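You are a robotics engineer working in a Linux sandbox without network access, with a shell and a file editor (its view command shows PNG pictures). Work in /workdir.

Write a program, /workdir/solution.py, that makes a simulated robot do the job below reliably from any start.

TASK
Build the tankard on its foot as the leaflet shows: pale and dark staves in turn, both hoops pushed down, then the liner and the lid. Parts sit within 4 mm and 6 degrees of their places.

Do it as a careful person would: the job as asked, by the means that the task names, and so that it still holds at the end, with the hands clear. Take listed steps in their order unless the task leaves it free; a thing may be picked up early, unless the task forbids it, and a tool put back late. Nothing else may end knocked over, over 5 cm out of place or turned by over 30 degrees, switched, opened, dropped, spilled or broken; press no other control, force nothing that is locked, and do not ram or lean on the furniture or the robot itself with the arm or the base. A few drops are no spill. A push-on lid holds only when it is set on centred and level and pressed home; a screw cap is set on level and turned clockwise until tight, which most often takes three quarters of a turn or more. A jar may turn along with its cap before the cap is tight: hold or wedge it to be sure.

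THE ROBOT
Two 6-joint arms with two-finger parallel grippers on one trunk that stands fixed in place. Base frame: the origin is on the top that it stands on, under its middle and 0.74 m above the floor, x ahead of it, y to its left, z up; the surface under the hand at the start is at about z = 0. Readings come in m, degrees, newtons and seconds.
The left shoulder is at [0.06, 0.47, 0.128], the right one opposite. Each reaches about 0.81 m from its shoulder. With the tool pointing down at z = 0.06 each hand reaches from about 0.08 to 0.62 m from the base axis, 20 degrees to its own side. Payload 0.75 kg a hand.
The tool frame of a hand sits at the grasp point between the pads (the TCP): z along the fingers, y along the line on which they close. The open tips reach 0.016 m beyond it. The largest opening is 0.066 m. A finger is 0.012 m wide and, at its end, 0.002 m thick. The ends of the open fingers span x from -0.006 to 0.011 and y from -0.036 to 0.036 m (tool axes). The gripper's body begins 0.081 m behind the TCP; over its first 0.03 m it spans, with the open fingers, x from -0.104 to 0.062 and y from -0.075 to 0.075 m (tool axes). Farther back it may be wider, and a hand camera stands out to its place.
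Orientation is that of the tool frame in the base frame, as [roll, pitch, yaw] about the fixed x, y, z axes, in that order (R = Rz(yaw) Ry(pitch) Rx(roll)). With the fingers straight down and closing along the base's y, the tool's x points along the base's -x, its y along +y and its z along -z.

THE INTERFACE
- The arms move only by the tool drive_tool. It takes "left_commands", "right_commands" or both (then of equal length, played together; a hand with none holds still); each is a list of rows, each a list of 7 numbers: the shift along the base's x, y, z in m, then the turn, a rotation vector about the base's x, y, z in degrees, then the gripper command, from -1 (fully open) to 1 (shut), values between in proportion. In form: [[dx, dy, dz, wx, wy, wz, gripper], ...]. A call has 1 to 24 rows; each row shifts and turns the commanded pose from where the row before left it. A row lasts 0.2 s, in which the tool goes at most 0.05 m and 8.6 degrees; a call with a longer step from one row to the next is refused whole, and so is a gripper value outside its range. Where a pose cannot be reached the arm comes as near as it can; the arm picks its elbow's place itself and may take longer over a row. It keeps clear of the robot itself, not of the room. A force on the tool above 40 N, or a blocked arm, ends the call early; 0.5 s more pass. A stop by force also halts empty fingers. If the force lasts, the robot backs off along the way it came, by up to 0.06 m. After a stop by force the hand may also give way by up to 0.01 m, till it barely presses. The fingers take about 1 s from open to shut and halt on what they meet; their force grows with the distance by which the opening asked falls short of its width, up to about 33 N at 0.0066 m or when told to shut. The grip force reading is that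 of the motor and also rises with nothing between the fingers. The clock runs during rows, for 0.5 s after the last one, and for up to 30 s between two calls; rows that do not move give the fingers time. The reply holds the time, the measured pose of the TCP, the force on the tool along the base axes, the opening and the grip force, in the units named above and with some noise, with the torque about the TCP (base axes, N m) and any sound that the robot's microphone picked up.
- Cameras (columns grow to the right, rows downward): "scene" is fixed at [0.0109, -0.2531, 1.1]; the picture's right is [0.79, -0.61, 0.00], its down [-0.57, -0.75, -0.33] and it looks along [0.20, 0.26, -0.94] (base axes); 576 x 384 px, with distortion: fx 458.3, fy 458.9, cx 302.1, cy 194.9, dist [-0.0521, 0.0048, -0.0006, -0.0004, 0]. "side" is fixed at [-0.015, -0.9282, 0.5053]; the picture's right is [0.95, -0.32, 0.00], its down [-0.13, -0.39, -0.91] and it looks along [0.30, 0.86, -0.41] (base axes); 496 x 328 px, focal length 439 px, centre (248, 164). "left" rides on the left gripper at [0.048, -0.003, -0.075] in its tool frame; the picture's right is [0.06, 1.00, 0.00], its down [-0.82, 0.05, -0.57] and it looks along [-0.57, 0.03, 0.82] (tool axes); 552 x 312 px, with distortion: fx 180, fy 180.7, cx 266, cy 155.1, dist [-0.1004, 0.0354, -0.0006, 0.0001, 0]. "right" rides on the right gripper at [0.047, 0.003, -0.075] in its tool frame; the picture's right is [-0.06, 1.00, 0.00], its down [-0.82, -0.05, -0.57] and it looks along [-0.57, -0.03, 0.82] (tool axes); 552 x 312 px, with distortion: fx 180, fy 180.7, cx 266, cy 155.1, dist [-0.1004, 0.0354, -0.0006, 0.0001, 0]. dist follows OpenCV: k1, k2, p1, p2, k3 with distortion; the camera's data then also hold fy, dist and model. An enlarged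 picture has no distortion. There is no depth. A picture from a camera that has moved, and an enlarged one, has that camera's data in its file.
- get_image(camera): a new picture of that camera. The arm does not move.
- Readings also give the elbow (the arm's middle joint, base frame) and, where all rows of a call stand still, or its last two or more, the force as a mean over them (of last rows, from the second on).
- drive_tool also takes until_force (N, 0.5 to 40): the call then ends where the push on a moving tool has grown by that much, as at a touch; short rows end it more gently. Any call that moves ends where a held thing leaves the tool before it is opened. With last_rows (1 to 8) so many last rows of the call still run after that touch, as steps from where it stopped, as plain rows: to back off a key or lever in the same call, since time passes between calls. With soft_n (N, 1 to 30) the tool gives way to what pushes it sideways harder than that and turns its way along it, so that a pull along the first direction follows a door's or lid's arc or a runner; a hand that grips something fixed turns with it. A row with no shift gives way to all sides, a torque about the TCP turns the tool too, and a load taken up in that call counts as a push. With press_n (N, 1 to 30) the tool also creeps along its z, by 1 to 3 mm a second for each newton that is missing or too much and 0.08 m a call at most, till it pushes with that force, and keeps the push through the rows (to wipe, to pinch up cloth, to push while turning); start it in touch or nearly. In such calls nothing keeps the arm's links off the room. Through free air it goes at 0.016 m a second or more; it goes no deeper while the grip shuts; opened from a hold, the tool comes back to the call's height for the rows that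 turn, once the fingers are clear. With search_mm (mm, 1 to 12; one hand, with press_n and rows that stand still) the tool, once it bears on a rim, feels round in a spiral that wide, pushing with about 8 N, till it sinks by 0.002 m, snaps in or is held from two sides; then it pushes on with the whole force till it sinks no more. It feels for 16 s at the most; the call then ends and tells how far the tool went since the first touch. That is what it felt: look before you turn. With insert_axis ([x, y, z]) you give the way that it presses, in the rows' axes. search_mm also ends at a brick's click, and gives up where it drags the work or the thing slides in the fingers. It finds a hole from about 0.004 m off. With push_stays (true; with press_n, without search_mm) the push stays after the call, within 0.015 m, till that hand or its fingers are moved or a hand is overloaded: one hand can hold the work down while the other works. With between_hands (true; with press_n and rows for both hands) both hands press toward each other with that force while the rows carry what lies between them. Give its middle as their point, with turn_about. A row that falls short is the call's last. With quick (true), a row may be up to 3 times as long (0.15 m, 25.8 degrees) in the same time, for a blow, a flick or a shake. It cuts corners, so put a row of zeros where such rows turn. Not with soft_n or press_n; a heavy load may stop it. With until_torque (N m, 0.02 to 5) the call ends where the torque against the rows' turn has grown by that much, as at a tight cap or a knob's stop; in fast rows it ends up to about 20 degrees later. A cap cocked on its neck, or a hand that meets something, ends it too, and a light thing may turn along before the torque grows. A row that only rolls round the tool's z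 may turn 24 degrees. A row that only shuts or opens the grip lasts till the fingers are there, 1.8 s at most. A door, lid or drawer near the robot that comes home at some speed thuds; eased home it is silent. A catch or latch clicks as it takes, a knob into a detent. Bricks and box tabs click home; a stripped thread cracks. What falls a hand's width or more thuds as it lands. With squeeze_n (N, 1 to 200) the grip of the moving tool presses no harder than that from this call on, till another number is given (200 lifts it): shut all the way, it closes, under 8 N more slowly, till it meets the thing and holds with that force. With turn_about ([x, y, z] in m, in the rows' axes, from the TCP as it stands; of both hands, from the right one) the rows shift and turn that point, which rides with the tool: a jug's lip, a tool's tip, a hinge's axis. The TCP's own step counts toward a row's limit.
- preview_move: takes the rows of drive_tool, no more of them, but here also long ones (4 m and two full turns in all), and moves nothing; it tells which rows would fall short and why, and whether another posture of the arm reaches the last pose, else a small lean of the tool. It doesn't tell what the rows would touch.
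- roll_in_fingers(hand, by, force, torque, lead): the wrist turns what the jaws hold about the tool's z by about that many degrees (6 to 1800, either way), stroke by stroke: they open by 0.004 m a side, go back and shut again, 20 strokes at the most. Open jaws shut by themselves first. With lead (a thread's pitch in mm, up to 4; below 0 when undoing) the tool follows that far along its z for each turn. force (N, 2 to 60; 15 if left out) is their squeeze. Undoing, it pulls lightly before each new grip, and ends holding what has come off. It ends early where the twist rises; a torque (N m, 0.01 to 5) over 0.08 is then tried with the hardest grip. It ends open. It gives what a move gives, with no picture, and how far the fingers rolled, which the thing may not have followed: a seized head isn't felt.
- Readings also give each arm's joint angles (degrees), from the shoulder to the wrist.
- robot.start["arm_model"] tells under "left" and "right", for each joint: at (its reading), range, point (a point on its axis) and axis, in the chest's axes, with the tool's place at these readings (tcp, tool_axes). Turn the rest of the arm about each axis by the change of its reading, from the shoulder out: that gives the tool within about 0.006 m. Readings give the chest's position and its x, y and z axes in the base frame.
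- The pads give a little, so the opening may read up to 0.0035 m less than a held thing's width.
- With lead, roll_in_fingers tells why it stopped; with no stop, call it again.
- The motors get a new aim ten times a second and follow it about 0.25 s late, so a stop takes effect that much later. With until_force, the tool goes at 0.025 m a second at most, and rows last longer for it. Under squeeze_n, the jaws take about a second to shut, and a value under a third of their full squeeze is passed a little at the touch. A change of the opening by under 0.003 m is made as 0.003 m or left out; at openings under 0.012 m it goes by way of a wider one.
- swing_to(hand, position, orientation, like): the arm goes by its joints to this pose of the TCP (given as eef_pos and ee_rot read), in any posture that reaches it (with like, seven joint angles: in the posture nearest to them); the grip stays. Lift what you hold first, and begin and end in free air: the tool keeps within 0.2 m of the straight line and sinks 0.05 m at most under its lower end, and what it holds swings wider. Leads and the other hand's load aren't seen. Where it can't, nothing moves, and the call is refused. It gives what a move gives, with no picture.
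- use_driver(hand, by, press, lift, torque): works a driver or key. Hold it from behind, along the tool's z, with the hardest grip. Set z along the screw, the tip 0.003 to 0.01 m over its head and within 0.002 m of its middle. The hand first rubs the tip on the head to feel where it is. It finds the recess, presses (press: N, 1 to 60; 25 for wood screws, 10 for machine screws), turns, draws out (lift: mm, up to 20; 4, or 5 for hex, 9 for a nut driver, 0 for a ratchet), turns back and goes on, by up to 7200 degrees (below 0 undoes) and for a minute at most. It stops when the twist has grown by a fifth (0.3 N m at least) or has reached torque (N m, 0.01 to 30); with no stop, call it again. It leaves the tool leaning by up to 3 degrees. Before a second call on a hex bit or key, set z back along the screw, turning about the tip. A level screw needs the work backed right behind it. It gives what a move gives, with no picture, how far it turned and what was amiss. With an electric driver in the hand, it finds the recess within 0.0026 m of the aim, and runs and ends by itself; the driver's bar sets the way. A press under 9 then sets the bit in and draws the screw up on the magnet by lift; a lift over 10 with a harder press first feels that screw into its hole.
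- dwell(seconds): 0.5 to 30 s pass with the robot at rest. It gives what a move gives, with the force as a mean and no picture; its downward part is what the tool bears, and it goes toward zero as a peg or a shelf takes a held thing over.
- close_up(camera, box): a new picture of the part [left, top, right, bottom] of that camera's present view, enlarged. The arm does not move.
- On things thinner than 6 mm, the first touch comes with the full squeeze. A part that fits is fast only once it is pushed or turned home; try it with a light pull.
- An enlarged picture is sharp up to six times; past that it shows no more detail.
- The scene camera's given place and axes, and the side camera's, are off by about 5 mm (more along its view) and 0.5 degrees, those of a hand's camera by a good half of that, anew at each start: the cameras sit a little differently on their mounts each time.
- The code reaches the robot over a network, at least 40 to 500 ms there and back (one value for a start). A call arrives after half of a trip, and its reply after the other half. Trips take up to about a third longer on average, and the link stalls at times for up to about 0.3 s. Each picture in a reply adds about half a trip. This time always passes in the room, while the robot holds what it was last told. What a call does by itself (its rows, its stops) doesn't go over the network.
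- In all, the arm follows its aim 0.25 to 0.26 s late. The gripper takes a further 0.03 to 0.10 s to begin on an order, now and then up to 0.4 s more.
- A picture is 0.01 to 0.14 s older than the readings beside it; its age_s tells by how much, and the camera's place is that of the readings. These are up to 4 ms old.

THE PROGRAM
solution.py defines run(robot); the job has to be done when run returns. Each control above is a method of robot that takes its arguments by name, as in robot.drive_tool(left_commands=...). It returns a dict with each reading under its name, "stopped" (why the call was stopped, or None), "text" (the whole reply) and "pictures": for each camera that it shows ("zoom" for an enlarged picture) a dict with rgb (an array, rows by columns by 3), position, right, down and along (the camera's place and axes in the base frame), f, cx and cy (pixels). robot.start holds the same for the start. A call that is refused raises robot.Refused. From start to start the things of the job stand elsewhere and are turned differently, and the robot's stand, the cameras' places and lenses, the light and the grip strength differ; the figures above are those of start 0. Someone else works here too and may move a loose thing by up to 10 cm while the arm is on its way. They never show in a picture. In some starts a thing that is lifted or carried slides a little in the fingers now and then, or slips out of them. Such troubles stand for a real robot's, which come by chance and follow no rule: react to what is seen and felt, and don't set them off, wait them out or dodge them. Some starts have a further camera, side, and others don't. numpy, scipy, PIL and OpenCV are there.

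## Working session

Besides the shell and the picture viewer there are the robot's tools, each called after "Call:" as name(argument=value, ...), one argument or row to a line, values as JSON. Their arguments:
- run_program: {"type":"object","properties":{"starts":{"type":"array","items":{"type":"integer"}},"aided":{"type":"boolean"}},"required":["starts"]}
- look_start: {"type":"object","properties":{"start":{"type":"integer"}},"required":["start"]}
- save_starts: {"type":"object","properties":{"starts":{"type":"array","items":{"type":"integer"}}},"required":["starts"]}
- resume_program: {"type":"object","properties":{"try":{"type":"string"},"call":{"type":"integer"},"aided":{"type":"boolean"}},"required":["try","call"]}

Start 0 reads:
t: 0.0
left_eef_pos: [0.3392, 0.1014, 0.2154]
left_ee_rot: [179.4, -0.4, 179.9]
left_contact_force: [-1.0, 0.3, -0.3]
left_moment: [-0.02, -0.02, 0.0]
left_grip_width: 0.066
left_finger_force: 0.0
left_joint angles: [52.8, 21.8, 0.0, 62.4, 0.0, 96.6, 52.7]
left_elbow: [0.161, 0.337, 0.384]
right_eef_pos: [0.3156, -0.1613, 0.26]
right_ee_rot: [-179.6, -0.3, -179.8]
right_contact_force: [-0.9, 0.0, -0.2]
right_moment: [0.01, -0.03, -0.02]
right_grip_width: 0.066
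right_finger_force: 0.0
right_joint angles: [50.4, 9.0, 0.0, 72.4, 0.0, 99.1, 50.1]
right_elbow: [0.1279, -0.389, 0.4149]
chest position: [-0.0001, 0.0001, 0.1283]
chest axes: [[1.0, 0.0004, 0.0], [-0.0004, 1.0, 0.0], [0.0, 0.0, 1.0]]
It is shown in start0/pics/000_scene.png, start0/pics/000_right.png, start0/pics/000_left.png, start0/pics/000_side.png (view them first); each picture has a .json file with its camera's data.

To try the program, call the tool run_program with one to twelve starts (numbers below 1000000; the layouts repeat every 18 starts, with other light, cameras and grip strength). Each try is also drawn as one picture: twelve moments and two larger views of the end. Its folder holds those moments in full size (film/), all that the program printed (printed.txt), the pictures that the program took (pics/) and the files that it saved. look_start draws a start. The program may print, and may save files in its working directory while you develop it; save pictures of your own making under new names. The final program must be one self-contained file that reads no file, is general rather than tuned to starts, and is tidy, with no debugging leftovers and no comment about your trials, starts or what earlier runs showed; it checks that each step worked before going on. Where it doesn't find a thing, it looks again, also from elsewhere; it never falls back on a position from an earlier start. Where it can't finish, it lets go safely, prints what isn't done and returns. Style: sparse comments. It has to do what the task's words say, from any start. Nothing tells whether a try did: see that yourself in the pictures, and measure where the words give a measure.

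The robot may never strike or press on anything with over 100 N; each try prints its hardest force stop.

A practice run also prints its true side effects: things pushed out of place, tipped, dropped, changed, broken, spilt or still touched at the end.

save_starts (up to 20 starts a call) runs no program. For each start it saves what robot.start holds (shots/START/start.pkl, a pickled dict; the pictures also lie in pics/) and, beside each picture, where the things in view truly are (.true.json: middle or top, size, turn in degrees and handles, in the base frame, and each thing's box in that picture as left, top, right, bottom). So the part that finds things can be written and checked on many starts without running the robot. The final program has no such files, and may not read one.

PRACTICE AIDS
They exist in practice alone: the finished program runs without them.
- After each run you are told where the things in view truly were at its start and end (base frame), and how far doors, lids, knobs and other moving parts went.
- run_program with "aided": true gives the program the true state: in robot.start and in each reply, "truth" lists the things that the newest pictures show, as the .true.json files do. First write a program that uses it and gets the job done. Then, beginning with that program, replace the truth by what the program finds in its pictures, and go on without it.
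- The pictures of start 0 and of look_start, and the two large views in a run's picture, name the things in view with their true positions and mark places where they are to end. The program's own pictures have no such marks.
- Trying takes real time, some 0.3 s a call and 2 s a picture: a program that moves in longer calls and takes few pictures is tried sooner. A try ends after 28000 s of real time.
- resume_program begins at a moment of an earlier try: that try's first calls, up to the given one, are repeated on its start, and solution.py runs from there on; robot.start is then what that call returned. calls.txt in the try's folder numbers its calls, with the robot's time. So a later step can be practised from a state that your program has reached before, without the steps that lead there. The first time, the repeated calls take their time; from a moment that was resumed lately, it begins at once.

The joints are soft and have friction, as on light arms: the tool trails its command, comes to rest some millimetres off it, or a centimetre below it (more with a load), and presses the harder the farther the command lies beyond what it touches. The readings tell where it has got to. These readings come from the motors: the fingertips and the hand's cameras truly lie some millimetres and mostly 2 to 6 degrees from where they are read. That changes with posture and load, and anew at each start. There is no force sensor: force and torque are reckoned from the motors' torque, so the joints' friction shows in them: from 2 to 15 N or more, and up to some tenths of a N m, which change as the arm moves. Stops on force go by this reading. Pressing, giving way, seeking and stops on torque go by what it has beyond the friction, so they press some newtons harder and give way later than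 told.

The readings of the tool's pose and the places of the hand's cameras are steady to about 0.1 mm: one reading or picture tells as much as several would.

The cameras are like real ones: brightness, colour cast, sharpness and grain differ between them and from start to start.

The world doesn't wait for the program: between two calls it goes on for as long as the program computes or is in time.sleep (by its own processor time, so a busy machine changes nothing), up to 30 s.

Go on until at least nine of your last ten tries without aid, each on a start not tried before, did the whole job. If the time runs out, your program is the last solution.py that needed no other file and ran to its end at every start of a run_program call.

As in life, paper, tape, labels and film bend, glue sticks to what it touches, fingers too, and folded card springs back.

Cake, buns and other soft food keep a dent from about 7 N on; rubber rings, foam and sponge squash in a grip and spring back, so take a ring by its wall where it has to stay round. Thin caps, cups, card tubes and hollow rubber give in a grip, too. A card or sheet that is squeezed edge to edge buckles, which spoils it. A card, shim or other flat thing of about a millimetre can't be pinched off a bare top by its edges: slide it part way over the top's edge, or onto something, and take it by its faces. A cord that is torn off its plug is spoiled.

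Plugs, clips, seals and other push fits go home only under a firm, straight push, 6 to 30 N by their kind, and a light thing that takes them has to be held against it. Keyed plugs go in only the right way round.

```bash
cd /workdir; ls -laR . | head -60; cat start0/pics/*.json; nproc; free -g; python3 -c "import sys, cv2, scipy, numpy; print(sys.version, cv2.__version__, scipy.__version__, numpy.__version__)"; pip list 2>/dev/null
```

```text
.:
total 16
drwxr-xr-x  4 agent agent 4096 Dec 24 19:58 .
drwxr-xr-x 22 root  root  4096 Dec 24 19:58 ..
drwxr-xr-x  2 agent agent 4096 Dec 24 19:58 pics
drwxr-xr-x  3 agent agent 4096 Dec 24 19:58 start0

./pics:
total 8
drwxr-xr-x 2 agent agent 4096 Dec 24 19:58 .
drwxr-xr-x 4 agent agent 4096 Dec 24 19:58 ..

./start0:
total 12
drwxr-xr-x 3 agent agent 4096 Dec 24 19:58 .
drwxr-xr-x 4 agent agent 4096 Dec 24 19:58 ..
drwxr-xr-x 2 agent agent 4096 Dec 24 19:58 pics

./start0/pics:
total 1172
drwxr-xr-x 2 agent agent   4096 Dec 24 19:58 .
drwxr-xr-x 3 agent agent   4096 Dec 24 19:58 ..
-rw-r--r-- 1 agent agent    276 Jan  1  1970 000_left.json
-rw-r--r-- 1 agent agent 283681 Jan  1  1970 000_left.png
-rw-r--r-- 1 agent agent    279 Jan  1  1970 000_right.json
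-rw-r--r-- 1 agent agent 265298 Jan  1  1970 000_right.png
-rw-r--r-- 1 agent agent    273 Jan  1  1970 000_scene.json
-rw-r--r-- 1 agent agent 355724 Jan  1  1970 000_scene.png
-rw-r--r-- 1 agent agent    197 Jan  1  1970 000_side.json
-rw-r--r-- 1 agent agent 265327 Jan  1  1970 000_side.png
{"position": [0.2927, 0.0987, 0.2918], "right": [-0.0586, 0.9983, 0.0106], "down": [0.8213, 0.0421, 0.569], "along": [0.5675, 0.0421, -0.8223], "f": 180.0, "cx": 266.0, "cy": 155.1, "fy": 180.7, "dist": [-0.1004, 0.0354, -0.0006, 0.0001, 0], "model": "radial", "age_s": 0.108}{"position": [0.2676, -0.1584, 0.3349], "right": [0.0564, 0.9984, -0.007], "down": [0.8203, -0.0424, 0.5703], "along": [0.5691, -0.0379, -0.8214], "f": 180.0, "cx": 266.0, "cy": 155.1, "fy": 180.7, "dist": [-0.1004, 0.0354, -0.0006, 0.0001, 0], "model": "radial", "age_s": 0.115}{"position": [0.0109, -0.2531, 1.1], "right": [0.7932, -0.609, 0.0], "down": [-0.5745, -0.7483, -0.3316], "along": [0.2019, 0.263, -0.9434], "f": 458.3, "cx": 302.1, "cy": 194.9, "fy": 458.9, "dist": [-0.0521, 0.0048, -0.0006, -0.0004, 0], "model": "radial", "age_s": 0.11}{"position": [-0.015, -0.9282, 0.5053], "right": [0.9458, -0.3248, 0.0], "down": [-0.1332, -0.3878, -0.9121], "along": [0.2963, 0.8626, -0.41], "f": 439.2, "cx": 248.0, "cy": 164.0, "age_s": 0.123}2
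               total        used        free      shared  buff/cache   available
Mem:               3           0           3           0           0           3
Swap:              0           0           0
3.13.15 (main, Aug  5 2026, 12:25:43) [GCC 15.3.0] 4.12.0 1.16.1 2.3.5
```

View /workdir/start0/pics/000_scene.png

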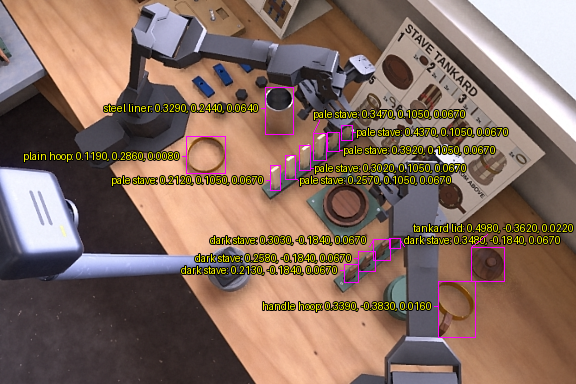

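View /workdir/start0/pics/000_right.png

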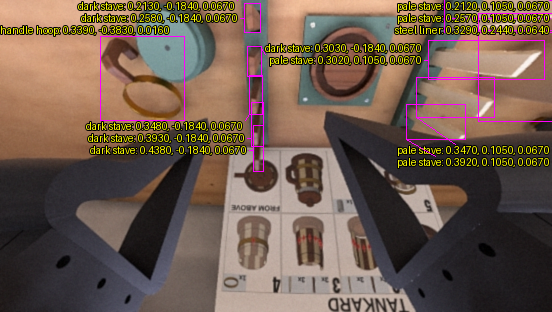

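View /workdir/start0/pics/000_left.png

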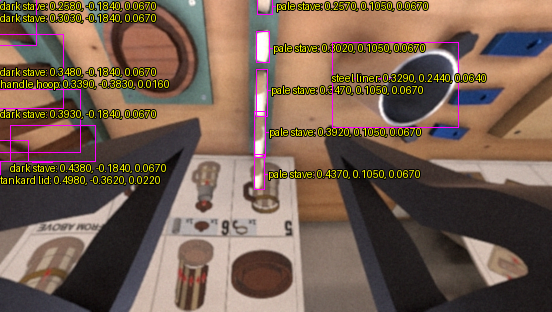

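View /workdir/start0/pics/000_side.png

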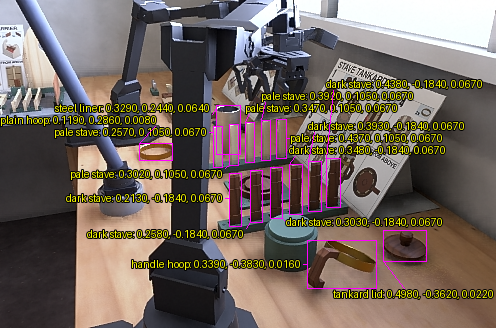

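Call:
save_starts(
  starts=[0,1,2,3,4,5,6,7,8,9,10,11,12,13,14,15,16,17],
)

```text
shots/0: start.pkl, pics/000_scene.true.json, pics/000_right.true.json, pics/000_left.true.json, pics/000_side.true.json
shots/1: start.pkl, pics/000_scene.true.json, pics/000_right.true.json, pics/000_left.true.json, pics/000_side.true.json
shots/2: start.pkl, pics/000_scene.true.json, pics/000_right.true.json, pics/000_left.true.json, pics/000_side.true.json
shots/3: start.pkl, pics/000_scene.true.json, pics/000_right.true.json, pics/000_left.true.json, pics/000_side.true.json
shots/4: start.pkl, pics/000_scene.true.json, pics/000_right.true.json, pics/000_left.true.json, pics/000_side.true.json
shots/5: start.pkl, pics/000_scene.true.json, pics/000_right.true.json, pics/000_left.true.json, pics/000_side.true.json
shots/6: start.pkl, pics/000_scene.true.json, pics/000_right.true.json, pics/000_left.true.json, pics/000_side.true.json
shots/7: start.pkl, pics/000_scene.true.json, pics/000_right.true.json, pics/000_left.true.json, pics/000_side.true.json
shots/8: start.pkl, pics/000_scene.true.json, pics/000_right.true.json, pics/000_left.true.json, pics/000_side.true.json
shots/9: start.pkl, pics/000_scene.true.json, pics/000_right.true.json, pics/000_left.true.json, pics/000_side.true.json
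shots/10: start.pkl, pics/000_scene.true.json, pics/000_right.true.json, pics/000_left.true.json, pics/000_side.true.json
shots/11: start.pkl, pics/000_scene.true.json, pics/000_right.true.json, pics/000_left.true.json, pics/000_side.true.json
shots/12: start.pkl, pics/000_scene.true.json, pics/000_right.true.json, pics/000_left.true.json, pics/000_side.true.json
shots/13: start.pkl, pics/000_scene.true.json, pics/000_right.true.json, pics/000_left.true.json, pics/000_side.true.json
shots/14: start.pkl, pics/000_scene.true.json, pics/000_right.true.json, pics/000_left.true.json, pics/000_side.true.json
shots/15: start.pkl, pics/000_scene.true.json, pics/000_right.true.json, pics/000_left.true.json, pics/000_side.true.json
shots/16: start.pkl, pics/000_scene.true.json, pics/000_right.true.json, pics/000_left.true.json, pics/000_side.true.json
shots/17: start.pkl, pics/000_scene.true.json, pics/000_right.true.json, pics/000_left.true.json, pics/000_side.true.json
```

```bash
cd /workdir; cat shots/0/pics/000_scene.true.json; echo; python3 -c "
import pickle
s=pickle.load(open('shots/0/start.pkl','rb'))
for k,v in s.items():
    if k=='pictures':
        for c,p in v.items(): print(c,{a:(b.shape if hasattr(b,'shape') and a=='rgb' else b) for a,b in p.items()})
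    else: print(k,':',v)
"
```

```text
{"time_s": 0.0, "things": [{"name": "pale stave", "centre": [0.212, 0.105, 0.067], "size": [0.024, 0.013, 0.125], "yaw": -180.0, "tilt": 0, "foot_top_z": [0.004, 0.129], "box": [270, 165, 280, 190]}, {"name": "pale stave", "centre": [0.257, 0.105, 0.067], "size": [0.024, 0.013, 0.125], "yaw": -180.0, "tilt": 0, "foot_top_z": [0.004, 0.129], "box": [285, 155, 295, 179]}, {"name": "pale stave", "centre": [0.302, 0.105, 0.067], "size": [0.024, 0.013, 0.125], "yaw": -180.0, "tilt": 0, "foot_top_z": [0.004, 0.129], "box": [299, 145, 310, 170]}, {"name": "pale stave", "centre": [0.347, 0.105, 0.067], "size": [0.024, 0.013, 0.125], "yaw": -180.0, "tilt": 0, "foot_top_z": [0.004, 0.129], "box": [313, 133, 326, 160]}, {"name": "pale stave", "centre": [0.392, 0.105, 0.067], "size": [0.024, 0.013, 0.125], "yaw": -180.0, "tilt": 0, "foot_top_z": [0.004, 0.129], "box": [327, 132, 339, 151]}, {"name": "pale stave", "centre": [0.437, 0.105, 0.067], "size": [0.024, 0.013, 0.125], "yaw": -180.0, "tilt": 0, "foot_top_z": [0.004, 0.129], "box": [341, 125, 352, 140]}, {"name": "dark stave", "centre": [0.213, -0.184, 0.067], "size": [0.024, 0.013, 0.125], "yaw": 0.0, "tilt": 0, "foot_top_z": [0.004, 0.129], "box": [344, 264, 358, 282]}, {"name": "dark stave", "centre": [0.258, -0.184, 0.067], "size": [0.024, 0.013, 0.125], "yaw": 0.0, "tilt": 0, "foot_top_z": [0.004, 0.129], "box": [358, 251, 375, 271]}, {"name": "dark stave", "centre": [0.303, -0.184, 0.067], "size": [0.024, 0.013, 0.125], "yaw": 0.0, "tilt": 0, "foot_top_z": [0.004, 0.129], "box": [373, 239, 390, 260]}, {"name": "dark stave", "centre": [0.348, -0.184, 0.067], "size": [0.024, 0.013, 0.125], "yaw": 0.0, "tilt": 0, "foot_top_z": [0.004, 0.129], "box": [389, 238, 400, 248]}, {"name": "dark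 stave", "centre": [0.393, -0.184, 0.067], "size": [0.024, 0.013, 0.125], "yaw": 0.0, "tilt": 0, "foot_top_z": [0.004, 0.129]}, {"name": "dark stave", "centre": [0.438, -0.184, 0.067], "size": [0.024, 0.013, 0.125], "yaw": 0.0, "tilt": 0, "foot_top_z": [0.004, 0.129]}, {"name": "plain hoop", "centre": [0.119, 0.286, 0.008], "size": [0.099, 0.099, 0.016], "yaw": 166.0, "tilt": 0, "foot_top_z": [0.0, 0.016], "box": [186, 136, 225, 173]}, {"name": "handle hoop", "centre": [0.339, -0.383, 0.016], "size": [0.137, 0.095, 0.07], "yaw": -160.0, "tilt": 28, "foot_top_z": [-0.047, 0.079], "box": [438, 281, 475, 337]}, {"name": "steel liner", "centre": [0.329, 0.244, 0.064], "size": [0.068, 0.067, 0.127], "yaw": 71.0, "tilt": 0, "foot_top_z": [0.0, 0.127], "box": [265, 87, 293, 134]}, {"name": "tankard lid", "centre": [0.498, -0.362, 0.022], "size": [0.078, 0.078, 0.043], "yaw": -164.0, "tilt": 0, "foot_top_z": [0.0, 0.043], "box": [471, 247, 504, 281]}]}
stopped : None
text : t: 0.0
left_eef_pos: [0.3392, 0.1014, 0.2154]
left_ee_rot: [179.4, -0.4, 179.9]
left_contact_force: [-1.0, 0.3, -0.3]
left_moment: [-0.02, -0.02, 0.0]
left_grip_width: 0.066
left_finger_force: 0.0
left_joint angles: [52.8, 21.8, 0.0, 62.4, 0.0, 96.6, 52.7]
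left_elbow: [0.161, 0.337, 0.384]
right_eef_pos: [0.3156, -0.1613, 0.26]
right_ee_rot: [-179.6, -0.3, -179.8]
right_contact_force: [-0.9, 0.0, -0.2]
right_moment: [0.01, -0.03, -0.02]
right_grip_width: 0.066
right_finger_force: 0.0
right_joint angles: [50.4, 9.0, 0.0, 72.4, 0.0, 99.1, 50.1]
right_elbow: [0.1279, -0.389, 0.4149]
chest position: [-0.0001, 0.0001, 0.1283]
chest axes: [[1.0, 0.0004, 0.0], [-0.0004, 1.0, 0.0], [0.0, 0.0, 1.0]]
t : 0.0
left_eef_pos : [0.3392, 0.1014, 0.2154]
left_ee_rot : [179.4, -0.4, 179.9]
left_contact_force : [-1.0, 0.3, -0.3]
left_moment : [-0.02, -0.02, 0.0]
left_grip_width : 0.066
left_finger_force : 0.0
left_joint angles : [52.8, 21.8, 0.0, 62.4, 0.0, 96.6, 52.7]
left_elbow : [0.161, 0.337, 0.384]
right_eef_pos : [0.3156, -0.1613, 0.26]
right_ee_rot : [-179.6, -0.3, -179.8]
right_contact_force : [-0.9, 0.0, -0.2]
right_moment : [0.01, -0.03, -0.02]
right_grip_width : 0.066
right_finger_force : 0.0
right_joint angles : [50.4, 9.0, 0.0, 72.4, 0.0, 99.1, 50.1]
right_elbow : [0.1279, -0.389, 0.4149]
chest position : [-0.0001, 0.0001, 0.1283]
chest axes : [[1.0, 0.0004, 0.0], [-0.0004, 1.0, 0.0], [0.0, 0.0, 1.0]]
scene {'position': array([ 0.0109, -0.2531,  1.1   ]), 'right': array([ 0.7932, -0.609 ,  0.    ]), 'down': array([-0.5745, -0.7483, -0.3316]), 'along': array([ 0.2019,  0.263 , -0.9434]), 'f': 458.3, 'cx': 302.1, 'cy': 194.9, 'fy': 458.9, 'dist': array([-0.0521,  0.0048, -0.0006, -0.0004,  0.    ]), 'model': 'radial', 'age_s': 0.11, 'rgb': (384, 576, 3)}
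right {'position': array([ 0.2676, -0.1584,  0.3349]), 'right': array([ 0.0564,  0.9984, -0.007 ]), 'down': array([ 0.8203, -0.0424,  0.5703]), 'along': array([ 0.5691, -0.0379, -0.8214]), 'f': 180.0, 'cx': 266.0, 'cy': 155.1, 'fy': 180.7, 'dist': array([-1.004e-01,  3.540e-02, -6.000e-04,  1.000e-04,  0.000e+00]), 'model': 'radial', 'age_s': 0.115, 'rgb': (312, 552, 3)}
left {'position': array([0.2927, 0.0987, 0.2918]), 'right': array([-0.0586,  0.9983,  0.0106]), 'down': array([0.8213, 0.0421, 0.569 ]), 'along': array([ 0.5675,  0.0421, -0.8223]), 'f': 180.0, 'cx': 266.0, 'cy': 155.1, 'fy': 180.7, 'dist': array([-1.004e-01,  3.540e-02, -6.000e-04,  1.000e-04,  0.000e+00]), 'model': 'radial', 'age_s': 0.108, 'rgb': (312, 552, 3)}
side {'position': array([-0.015 , -0.9282,  0.5053]), 'right': array([ 0.9458, -0.3248,  0.    ]), 'down': array([-0.1332, -0.3878, -0.9121]), 'along': array([ 0.2963,  0.8626, -0.41  ]), 'f': 439.2, 'cx': 248.0, 'cy': 164.0, 'age_s': 0.123, 'rgb': (328, 496, 3)}
arm_model : {'left': {'at': [52.84, 21.79, 0.0, 62.38, 0.05, 96.57, 52.69], 'range': [[-175.0, 175.0], [-104.0, 70.0], [0.0, 0.0], [2.0, 178.0], [-175.0, 175.0], [-105.0, 126.0], [-175.0, 175.0]], 'point': [[0.06, 0.47, -0.048], [0.06, 0.47, 0.0], [0.06, 0.47, 0.0], [0.1607, 0.3372, 0.2565], [0.2808, 0.1786, 0.2768], [0.3409, 0.0993, 0.287], [0.34, 0.1004, 0.1822]], 'axis': [[0.0, 0.0, -1.0], [0.797, 0.604, 0.0], [0.0, 0.0, 0.0], [0.797, 0.604, 0.0], [-0.6009, 0.7928, -0.1015], [0.797, 0.604, -0.0008], [0.0085, -0.0098, 0.9999]], 'slides': [False, False, False, False, False, False, False], 'tcp': [0.3393, 0.1013, 0.0872], 'tool_axes': [[-1.0, 0.0019, 0.0077], [0.002, 1.0, 0.0098], [-0.0077, 0.0098, -0.9999]]}, 'right': {'at': [50.35, 8.99, 0.0, 72.44, 0.04, 99.12, 50.15], 'range': [[-175.0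, 175.0], [-104.0, 70.0], [0.0, 0.0], [2.0, 178.0], [-175.0, 175.0], [-105.0, 126.0], [-175.0, 175.0]], 'point': [[0.06, -0.47, -0.048], [0.06, -0.47, 0.0], [0.06, -0.47, 0.0], [0.1275, -0.3886, 0.287], [0.2537, -0.2363, 0.3168], [0.3168, -0.1602, 0.3317], [0.316, -0.1609, 0.227]], 'axis': [[0.0, 0.0, 1.0], [-0.77, 0.6381, 0.0], [0.0, 0.0, 0.0], [-0.77, 0.6381, 0.0], [0.631, 0.7614, 0.1489], [-0.77, 0.638, 0.0008], [-0.0067, -0.0069, -1.0]], 'slides': [False, False, False, False, False, False, False], 'tcp': [0.3155, -0.1616, 0.132], 'tool_axes': [[-1.0, -0.0028, 0.0059], [-0.0029, 1.0, -0.0069], [-0.0059, -0.0069, -1.0]]}}
```

```bash
cd /workdir; mkdir -p v; python3 -c "
from PIL import Image
for g in range(3):
    W=Image.new('RGB',(576*3,384*2))
    for i in range(6):
        W.paste(Image.open(f'shots/{g*6+i}/pics/000_scene.png'),(576*(i%3),384*(i//3)))
    W.save(f'v/sc{g}.png')
"
```

```text
(no output)
```

View /workdir/v/sc0.png

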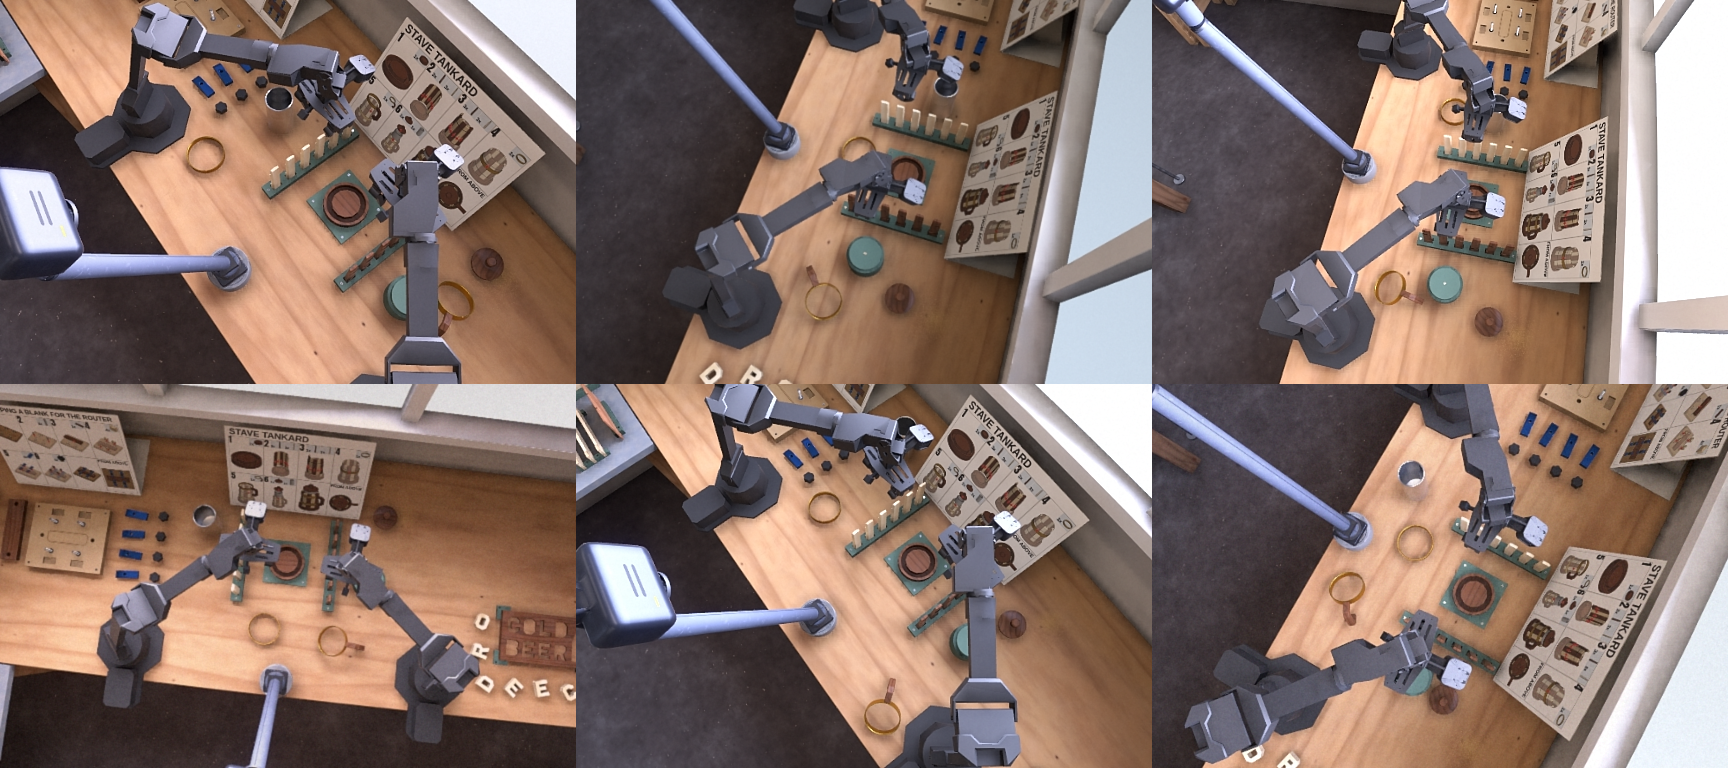

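View /workdir/v/sc1.png

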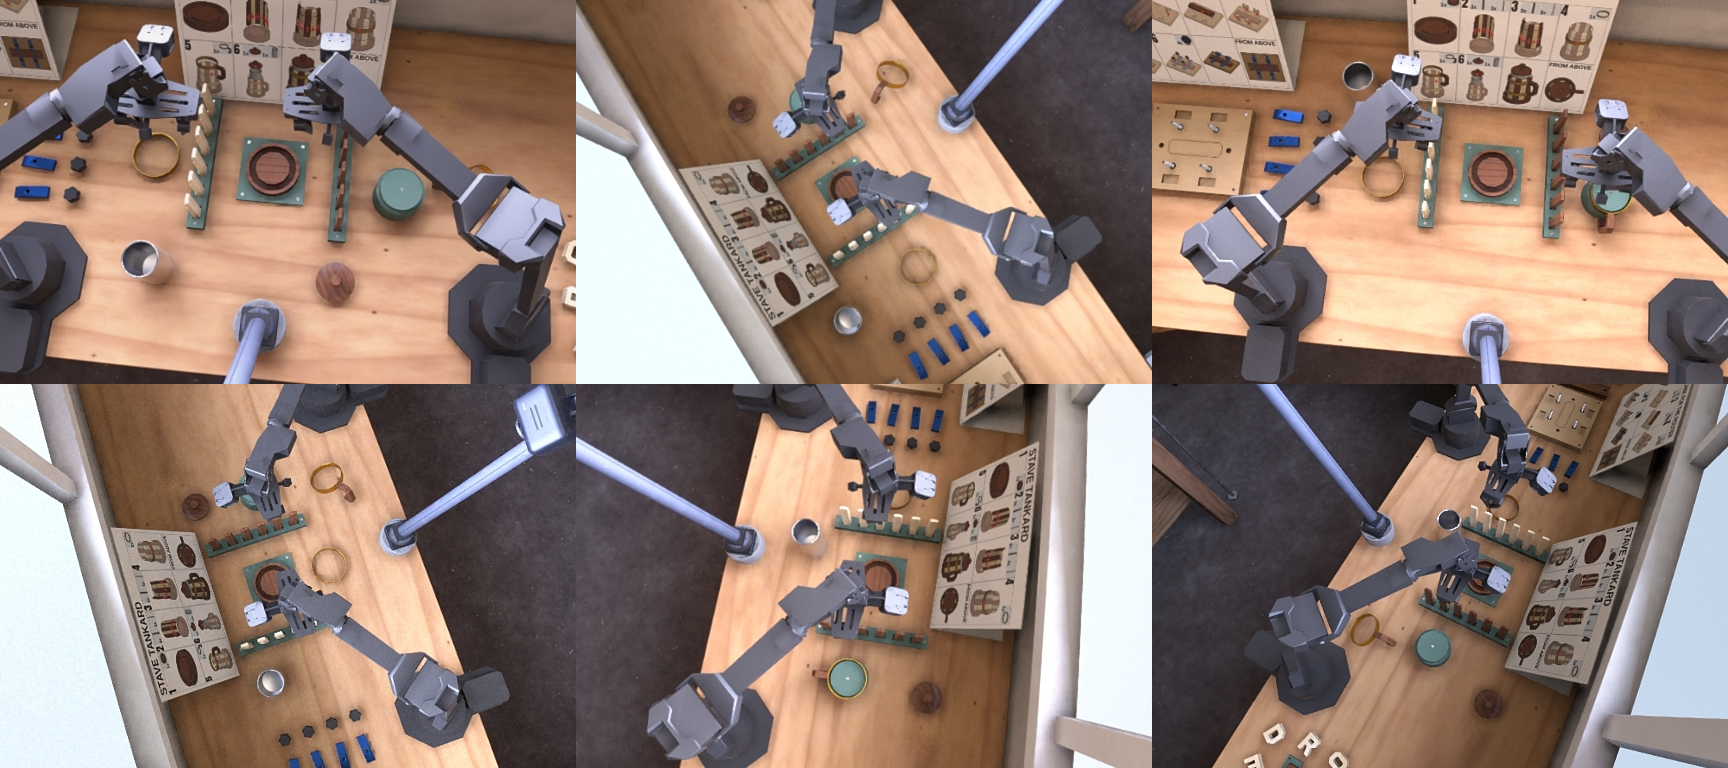

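View /workdir/v/sc2.png

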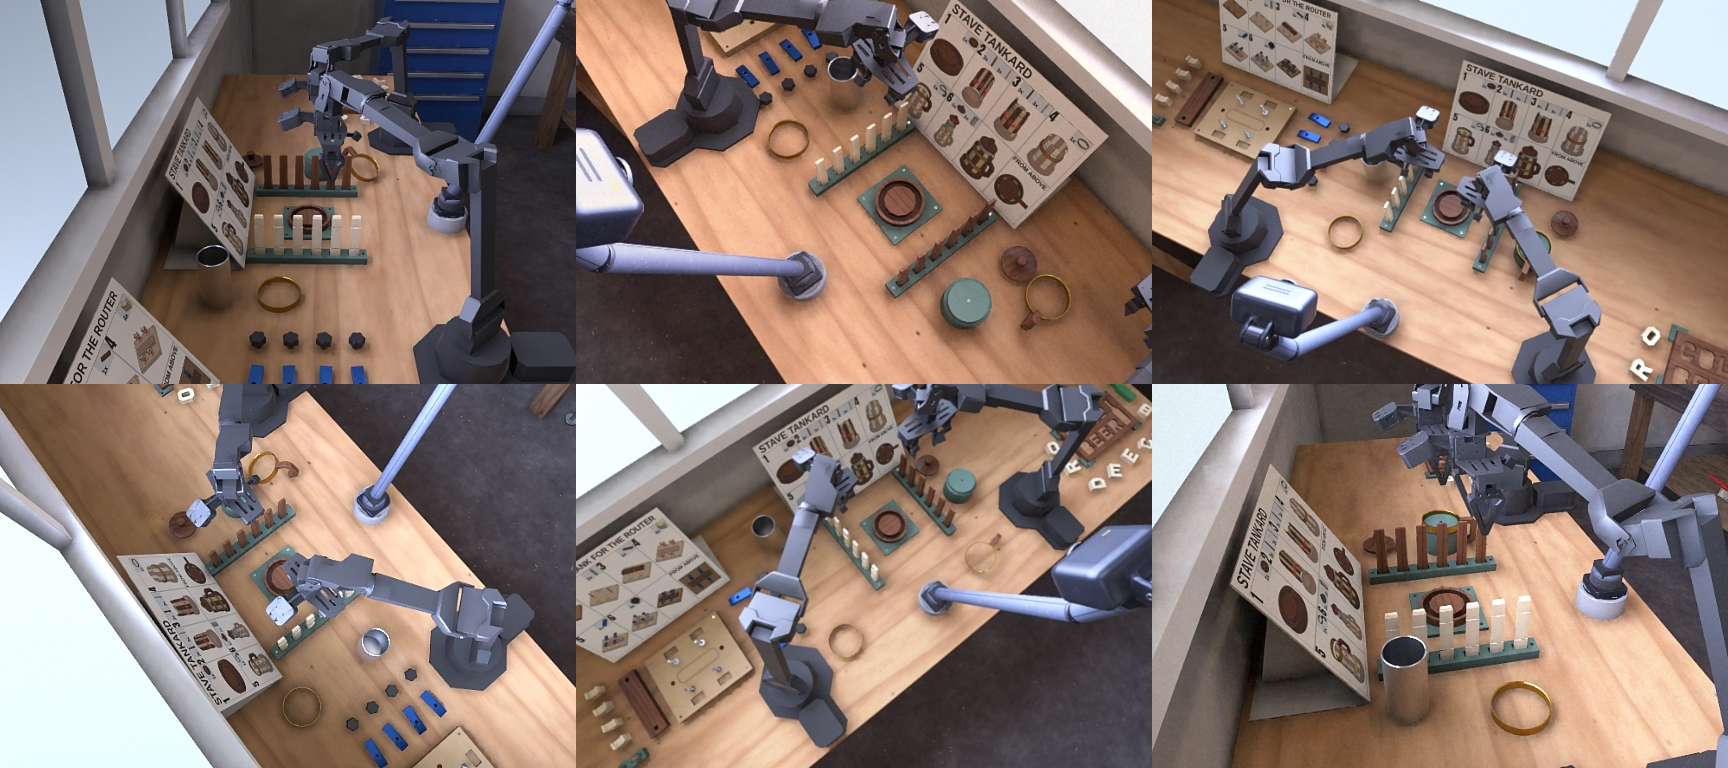

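```bash
cd /workdir; python3 -c "
import json,glob,pickle
for s in range(18):
    T={}
    for f in glob.glob(f'shots/{s}/pics/*.true.json'):
        for t in json.load(open(f))['things']:
            T[(t['name'],tuple(t['centre']))]=t
    st=pickle.load(open(f'shots/{s}/start.pkl','rb'))
    print('==',s,list(st['pictures']),st['left_eef_pos'],st['right_eef_pos'],st['chest position'],st['pictures']['scene']['position'],st['pictures']['scene']['f'],st['pictures']['left']['f'])
    for n in ['pale stave','dark stave']:
        L=sorted([v for k,v in T.items() if k[0]==n],key=lambda t:t['centre'][0])
        print('  ',n,len(L),L[0]['centre'],L[-1]['centre'],L[0]['size'],set(t['yaw'] for t in L))
    for k,t in sorted(T.items()):
        if 'stave' not in k[0]: print('  ',t['name'],t['centre'],t['size'],t['yaw'],t['tilt'])
"
```

```text
== 0 ['scene', 'right', 'left', 'side'] [0.3392, 0.1014, 0.2154] [0.3156, -0.1613, 0.26] [-0.0001, 0.0001, 0.1283] [ 0.0109 -0.2531  1.1   ] 458.3 180.0
   pale stave 6 [0.212, 0.105, 0.067] [0.437, 0.105, 0.067] [0.024, 0.013, 0.125] {-180.0}
   dark stave 6 [0.213, -0.184, 0.067] [0.438, -0.184, 0.067] [0.024, 0.013, 0.125] {0.0}
   handle hoop [0.339, -0.383, 0.016] [0.137, 0.095, 0.07] -160.0 28
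   plain hoop [0.119, 0.286, 0.008] [0.099, 0.099, 0.016] 166.0 0
   steel liner [0.329, 0.244, 0.064] [0.068, 0.067, 0.127] 71.0 0
   tankard lid [0.498, -0.362, 0.022] [0.078, 0.078, 0.043] -164.0 0
== 1 ['scene', 'right', 'left', 'side'] [0.3275, 0.1355, 0.2596] [0.3215, -0.1496, 0.2155] [0.0001, -0.0001, 0.1281] [ 0.4461 -0.5036  1.293 ] 484.5 180.0
   pale stave 6 [0.262, 0.155, 0.067] [0.487, 0.155, 0.067] [0.024, 0.013, 0.125] {-180.0}
   dark stave 6 [0.263, -0.134, 0.067] [0.488, -0.134, 0.067] [0.024, 0.013, 0.125] {0.0}
   handle hoop [0.248, -0.372, 0.016] [0.137, 0.095, 0.07] 132.0 28
   plain hoop [0.223, 0.038, 0.008] [0.099, 0.099, 0.016] -59.0 0
   steel liner [0.41, 0.252, 0.064] [0.068, 0.067, 0.127] -153.0 0
   tankard lid [0.452, -0.326, 0.022] [0.078, 0.078, 0.043] -80.0 0
== 2 ['scene', 'right', 'left', 'side'] [0.3422, 0.0935, 0.2146] [0.32, -0.1515, 0.2156] [-0.0003, 0.0001, 0.128] [ 0.3728 -0.3929  1.0386] 355.0 180.0
   pale stave 6 [0.263, 0.105, 0.067] [0.488, 0.105, 0.067] [0.024, 0.013, 0.125] {-180.0}
   dark stave 6 [0.262, -0.185, 0.067] [0.487, -0.185, 0.067] [0.024, 0.013, 0.125] {0.0}
   handle hoop [0.217, -0.345, 0.016] [0.137, 0.095, 0.07] -12.0 28
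   plain hoop [0.255, 0.264, 0.008] [0.099, 0.099, 0.016] -172.0 0
   steel liner [0.39, 0.242, 0.064] [0.068, 0.067, 0.127] 67.0 0
   tankard lid [0.472, -0.375, 0.022] [0.078, 0.078, 0.043] -37.0 0
== 3 ['scene', 'right', 'left', 'side'] [0.3425, 0.0921, 0.2576] [0.3122, -0.167, 0.2494] [0.0001, 0.0002, 0.1279] [ 0.1461 -0.0608  1.4663] 462.9 180.0
   pale stave 6 [0.262, 0.155, 0.067] [0.487, 0.155, 0.067] [0.024, 0.013, 0.125] {-180.0}
   dark stave 6 [0.263, -0.134, 0.067] [0.488, -0.134, 0.067] [0.024, 0.013, 0.125] {0.0}
   handle hoop [0.136, -0.19, 0.016] [0.137, 0.095, 0.07] -96.0 28
   plain hoop [0.154, 0.057, 0.008] [0.099, 0.099, 0.016] -82.0 0
   steel liner [0.464, 0.265, 0.064] [0.068, 0.067, 0.127] -108.0 0
   tankard lid [0.551, -0.29, 0.022] [0.078, 0.078, 0.043] 86.0 0
== 4 ['scene', 'right', 'left', 'side'] [0.3302, 0.1284, 0.2153] [0.3174, -0.1576, 0.2417] [-0.0001, -0.0, 0.1279] [ 0.0465 -0.2257  1.0439] 374.4 180.0
   pale stave 6 [0.212, 0.105, 0.067] [0.437, 0.105, 0.067] [0.024, 0.013, 0.125] {-180.0}
   dark stave 6 [0.213, -0.184, 0.067] [0.438, -0.184, 0.067] [0.024, 0.013, 0.125] {0.0}
   handle hoop [0.009, -0.293, 0.016] [0.137, 0.095, 0.07] 36.0 28
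   plain hoop [0.207, 0.264, 0.008] [0.099, 0.099, 0.016] 51.0 0
   steel liner [0.515, 0.275, 0.064] [0.068, 0.067, 0.127] -138.0 0
   tankard lid [0.417, -0.34, 0.022] [0.078, 0.078, 0.043] -140.0 0
== 5 ['scene', 'right', 'left', 'side'] [0.3252, 0.1402, 0.2157] [0.3144, -0.1631, 0.2548] [-0.0, -0.0001, 0.128] [ 0.3564 -0.0624  1.0369] 379.3 180.0
   pale stave 6 [0.262, 0.155, 0.067] [0.487, 0.155, 0.067] [0.024, 0.013, 0.125] {-180.0}
   dark stave 6 [0.263, -0.134, 0.067] [0.488, -0.134, 0.067] [0.024, 0.013, 0.125] {0.0}
   handle hoop [0.085, -0.165, 0.016] [0.137, 0.095, 0.07] -53.0 28
   plain hoop [0.163, 0.057, 0.008] [0.099, 0.099, 0.016] -83.0 0
   steel liner [0.089, 0.19, 0.064] [0.068, 0.067, 0.127] -109.0 0
   tankard lid [0.435, -0.274, 0.022] [0.078, 0.078, 0.043] -46.0 0
== 6 ['scene', 'right', 'left', 'side'] [0.3049, 0.1802, 0.2424] [0.3395, -0.0999, 0.2152] [-0.0, -0.0001, 0.1281] [-0.0018 -0.0755  1.0404] 510.8 180.0
   pale stave 6 [0.212, 0.155, 0.067] [0.437, 0.155, 0.067] [0.024, 0.013, 0.125] {-180.0}
   dark stave 6 [0.213, -0.134, 0.067] [0.438, -0.134, 0.067] [0.024, 0.013, 0.125] {0.0}
   handle hoop [0.317, -0.391, 0.016] [0.137, 0.095, 0.07] 89.0 28
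   plain hoop [0.329, 0.261, 0.008] [0.099, 0.099, 0.016] -112.0 0
   steel liner [0.095, 0.22, 0.064] [0.068, 0.067, 0.127] -64.0 0
   tankard lid [0.099, -0.138, 0.022] [0.078, 0.078, 0.043] -152.0 0
== 7 ['scene', 'right', 'left', 'side'] [0.3378, 0.1071, 0.2155] [0.3272, -0.1351, 0.2153] [-0.0001, -0.0, 0.1281] [0.4298 0.2425 1.4218] 510.8 180.0
   pale stave 6 [0.263, 0.155, 0.067] [0.488, 0.155, 0.067] [0.024, 0.013, 0.125] {-180.0}
   dark stave 6 [0.262, -0.135, 0.067] [0.487, -0.135, 0.067] [0.024, 0.013, 0.125] {0.0}
   handle hoop [0.114, -0.183, 0.016] [0.137, 0.095, 0.07] 22.0 28
   plain hoop [0.329, 0.294, 0.008] [0.099, 0.099, 0.016] 133.0 0
   steel liner [0.555, 0.305, 0.064] [0.068, 0.067, 0.127] -49.0 0
   tankard lid [0.5, -0.351, 0.022] [0.078, 0.078, 0.043] 162.0 0
== 8 ['scene', 'right', 'left', 'side'] [0.367, 0.2003, 0.216] [0.3184, -0.1556, 0.2157] [-0.0001, -0.0, 0.1282] [0.1219 0.0793 1.0499] 453.8 180.0
   pale stave 6 [0.262, 0.155, 0.067] [0.487, 0.155, 0.067] [0.024, 0.013, 0.125] {-180.0}
   dark stave 6 [0.263, -0.134, 0.067] [0.488, -0.134, 0.067] [0.024, 0.013, 0.125] {0.0}
   handle hoop [0.315, -0.252, 0.041] [0.137, 0.095, 0.07] -180.0 3
   plain hoop [0.341, 0.265, 0.008] [0.099, 0.099, 0.016] -67.0 0
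   steel liner [0.535, 0.325, 0.064] [0.068, 0.067, 0.127] 128.0 0
   tankard lid [0.481, -0.279, 0.022] [0.078, 0.078, 0.043] -97.0 0
== 9 ['scene', 'right', 'left', 'side'] [0.3353, 0.1158, 0.2155] [0.3161, -0.1601, 0.2162] [0.0, -0.0001, 0.128] [0.355  0.2095 1.418 ] 510.8 180.0
   pale stave 6 [0.262, 0.155, 0.067] [0.487, 0.155, 0.067] [0.024, 0.013, 0.125] {-180.0}
   dark stave 6 [0.263, -0.134, 0.067] [0.488, -0.134, 0.067] [0.024, 0.013, 0.125] {0.0}
   handle hoop [0.117, -0.198, 0.016] [0.137, 0.095, 0.07] 122.0 28
   plain hoop [0.208, 0.011, 0.008] [0.099, 0.099, 0.016] 24.0 0
   steel liner [0.454, 0.262, 0.064] [0.068, 0.067, 0.127] -122.0 0
   tankard lid [0.512, -0.269, 0.022] [0.078, 0.078, 0.043] -26.0 0
== 10 ['scene', 'right', 'left', 'side'] [0.3429, 0.0906, 0.2144] [0.3216, -0.1481, 0.2153] [-0.0001, -0.0, 0.1281] [ 0.398  -0.2604  1.0592] 403.6 180.0
   pale stave 6 [0.263, 0.105, 0.067] [0.488, 0.105, 0.067] [0.024, 0.013, 0.125] {-180.0}
   dark stave 6 [0.262, -0.185, 0.067] [0.487, -0.185, 0.067] [0.024, 0.013, 0.125] {0.0}
   handle hoop [0.315, -0.302, 0.041] [0.137, 0.095, 0.07] -180.0 3
   plain hoop [0.38, 0.216, 0.008] [0.099, 0.099, 0.016] 117.0 0
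   steel liner [0.18, 0.028, 0.064] [0.068, 0.067, 0.127] 44.0 0
   tankard lid [0.535, -0.321, 0.022] [0.078, 0.078, 0.043] 122.0 0
== 11 ['scene', 'right', 'left', 'side'] [0.3306, 0.1279, 0.2676] [0.3369, -0.1098, 0.2149] [-0.0, -0.0003, 0.128] [ 0.4616 -0.3598  1.0217] 352.0 180.0
   pale stave 6 [0.263, 0.155, 0.067] [0.488, 0.155, 0.067] [0.024, 0.013, 0.125] {-180.0}
   dark stave 6 [0.262, -0.135, 0.067] [0.487, -0.135, 0.067] [0.024, 0.013, 0.125] {0.0}
   handle hoop [0.165, -0.293, 0.016] [0.137, 0.095, 0.07] 3.0 28
   plain hoop [0.325, 0.263, 0.008] [0.099, 0.099, 0.016] -100.0 0
   steel liner [0.215, 0.082, 0.064] [0.068, 0.067, 0.127] -148.0 0
   tankard lid [0.536, -0.316, 0.022] [0.078, 0.078, 0.043] -24.0 0
== 12 ['scene', 'right', 'left', 'side'] [0.3237, 0.1444, 0.2486] [0.334, -0.1175, 0.2153] [-0.0001, 0.0001, 0.1279] [0.3816 1.0996 0.8179] 510.8 180.0
   pale stave 6 [0.263, 0.155, 0.067] [0.488, 0.155, 0.067] [0.024, 0.013, 0.125] {-180.0}
   dark stave 6 [0.262, -0.135, 0.067] [0.487, -0.135, 0.067] [0.024, 0.013, 0.125] {0.0}
   handle hoop [0.22, -0.262, 0.016] [0.137, 0.095, 0.07] -50.0 28
   plain hoop [0.437, 0.282, 0.008] [0.099, 0.099, 0.016] 114.0 0
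   steel liner [0.573, 0.294, 0.064] [0.068, 0.067, 0.127] -142.0 0
   tankard lid [0.553, -0.304, 0.022] [0.078, 0.078, 0.043] -141.0 0
== 13 ['scene', 'right', 'left', 'side'] [0.3195, 0.1535, 0.2439] [0.3962, -0.4695, 0.24] [0.0, 0.0001, 0.1279] [-0.0127 -0.2733  1.0597] 493.0 180.0
   pale stave 6 [0.163, 0.155, 0.067] [0.388, 0.155, 0.067] [0.024, 0.013, 0.125] {-180.0}
   dark stave 6 [0.162, -0.135, 0.067] [0.387, -0.135, 0.067] [0.024, 0.013, 0.125] {0.0}
   handle hoop [0.367, -0.352, 0.036] [0.137, 0.095, 0.07] -170.0 178
   plain hoop [0.16, 0.298, 0.008] [0.099, 0.099, 0.016] -144.0 0
   steel liner [0.335, 0.309, 0.064] [0.068, 0.067, 0.127] -59.0 0
   tankard lid [0.389, -0.257, 0.022] [0.078, 0.078, 0.043] 164.0 0
== 14 ['scene', 'right', 'left', 'side'] [0.3496, 0.0586, 0.2349] [0.3167, -0.1589, 0.2159] [0.0, -0.0001, 0.1279] [-0.1371 -0.2674  1.3753] 510.8 180.0
   pale stave 6 [0.262, 0.105, 0.067] [0.487, 0.105, 0.067] [0.024, 0.013, 0.125] {-180.0}
   dark stave 6 [0.263, -0.184, 0.067] [0.488, -0.184, 0.067] [0.024, 0.013, 0.125] {0.0}
   handle hoop [0.315, -0.302, 0.041] [0.137, 0.095, 0.07] -180.0 3
   plain hoop [0.177, 0.205, 0.008] [0.099, 0.099, 0.016] 145.0 0
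   steel liner [0.379, 0.204, 0.064] [0.068, 0.067, 0.127] 126.0 0
   tankard lid [0.459, -0.358, 0.022] [0.078, 0.078, 0.043] 55.0 0
== 15 ['scene', 'right', 'left', 'side'] [0.3265, 0.1381, 0.2616] [0.3287, -0.1328, 0.2501] [-0.0001, 0.0002, 0.128] [0.5003 0.3122 1.3713] 510.8 180.0
   pale stave 6 [0.213, 0.155, 0.067] [0.438, 0.155, 0.067] [0.024, 0.013, 0.125] {-180.0}
   dark stave 6 [0.212, -0.135, 0.067] [0.437, -0.135, 0.067] [0.024, 0.013, 0.125] {0.0}
   handle hoop [0.147, -0.257, 0.016] [0.137, 0.095, 0.07] 134.0 28
   plain hoop [0.496, 0.305, 0.008] [0.099, 0.099, 0.016] -117.0 0
   steel liner [0.261, 0.299, 0.064] [0.068, 0.067, 0.127] 19.0 0
   tankard lid [0.448, -0.291, 0.022] [0.078, 0.078, 0.043] -25.0 0
== 16 ['scene', 'right', 'left', 'side'] [0.3359, 0.1129, 0.2154] [0.3121, -0.1686, 0.2704] [-0.0001, -0.0, 0.1277] [-0.0463  0.2538  1.0238] 339.1 180.0
   pale stave 6 [0.162, 0.105, 0.067] [0.387, 0.105, 0.067] [0.024, 0.013, 0.125] {-180.0}
   dark stave 6 [0.163, -0.184, 0.067] [0.388, -0.184, 0.067] [0.024, 0.013, 0.125] {0.0}
   handle hoop [0.018, -0.224, 0.016] [0.137, 0.095, 0.07] -80.0 28
   plain hoop [0.068, 0.288, 0.008] [0.099, 0.099, 0.016] 36.0 0
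   steel liner [0.457, 0.278, 0.064] [0.068, 0.067, 0.127] 2.0 0
   tankard lid [0.366, -0.281, 0.022] [0.078, 0.078, 0.043] 99.0 0
== 17 ['scene', 'right', 'left', 'side'] [0.2859, 0.0545, 0.2674] [0.3085, -0.1735, 0.2491] [-0.0, -0.0, 0.128] [0.4497 0.7044 0.6136] 470.3 180.0
   pale stave 6 [0.212, 0.105, 0.067] [0.437, 0.105, 0.067] [0.024, 0.013, 0.125] {-180.0}
   dark stave 6 [0.213, -0.184, 0.067] [0.438, -0.184, 0.067] [0.024, 0.013, 0.125] {0.0}
   handle hoop [0.265, -0.302, 0.041] [0.137, 0.095, 0.07] -180.0 3
   plain hoop [0.25, 0.231, 0.008] [0.099, 0.099, 0.016] -85.0 0
   steel liner [0.427, 0.189, 0.064] [0.068, 0.067, 0.127] -174.0 0
   tankard lid [0.438, -0.321, 0.022] [0.078, 0.078, 0.043] -121.0 0
```

```bash
cd /workdir; cat > solution.py <<'EOF'
import numpy as np
from PIL import Image
def run(robot):
    print([a for a in dir(robot) if not a.startswith('_')])
    print(robot.start.get('truth'))
    r=robot.drive_tool(left_commands=[[-0.01,0.03,0.01,0,0,0,-1]]*8,right_commands=[[-0.01,-0.03,0.01,0,0,0,-1]]*8)
    print(r['text']); print(list(r), list(r['pictures']))
    r=robot.get_image(camera='scene')
    print(r['text']); print(list(r), list(r['pictures']))
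    for b in ([370,10,560,140],[400,20,496,84],[440,50,536,114],[460,100,556,164],[340,70,436,134],[380,110,476,174],[420,150,516,214],[300,170,396,234],[260,130,356,194],[330,220,426,284],[400,260,496,340]):
        r=robot.close_up(camera='scene',box=b)
        p=r['pictures']['zoom']; print(p['rgb'].shape,{k:v for k,v in p.items() if k!='rgb'})
    print(r['text'])
    for b in ([220,160,320,230],[290,220,390,290],[300,60,450,220],[200,100,300,170]):
        r=robot.close_up(camera='side',box=b)
EOF
```

```text
(no output)
```

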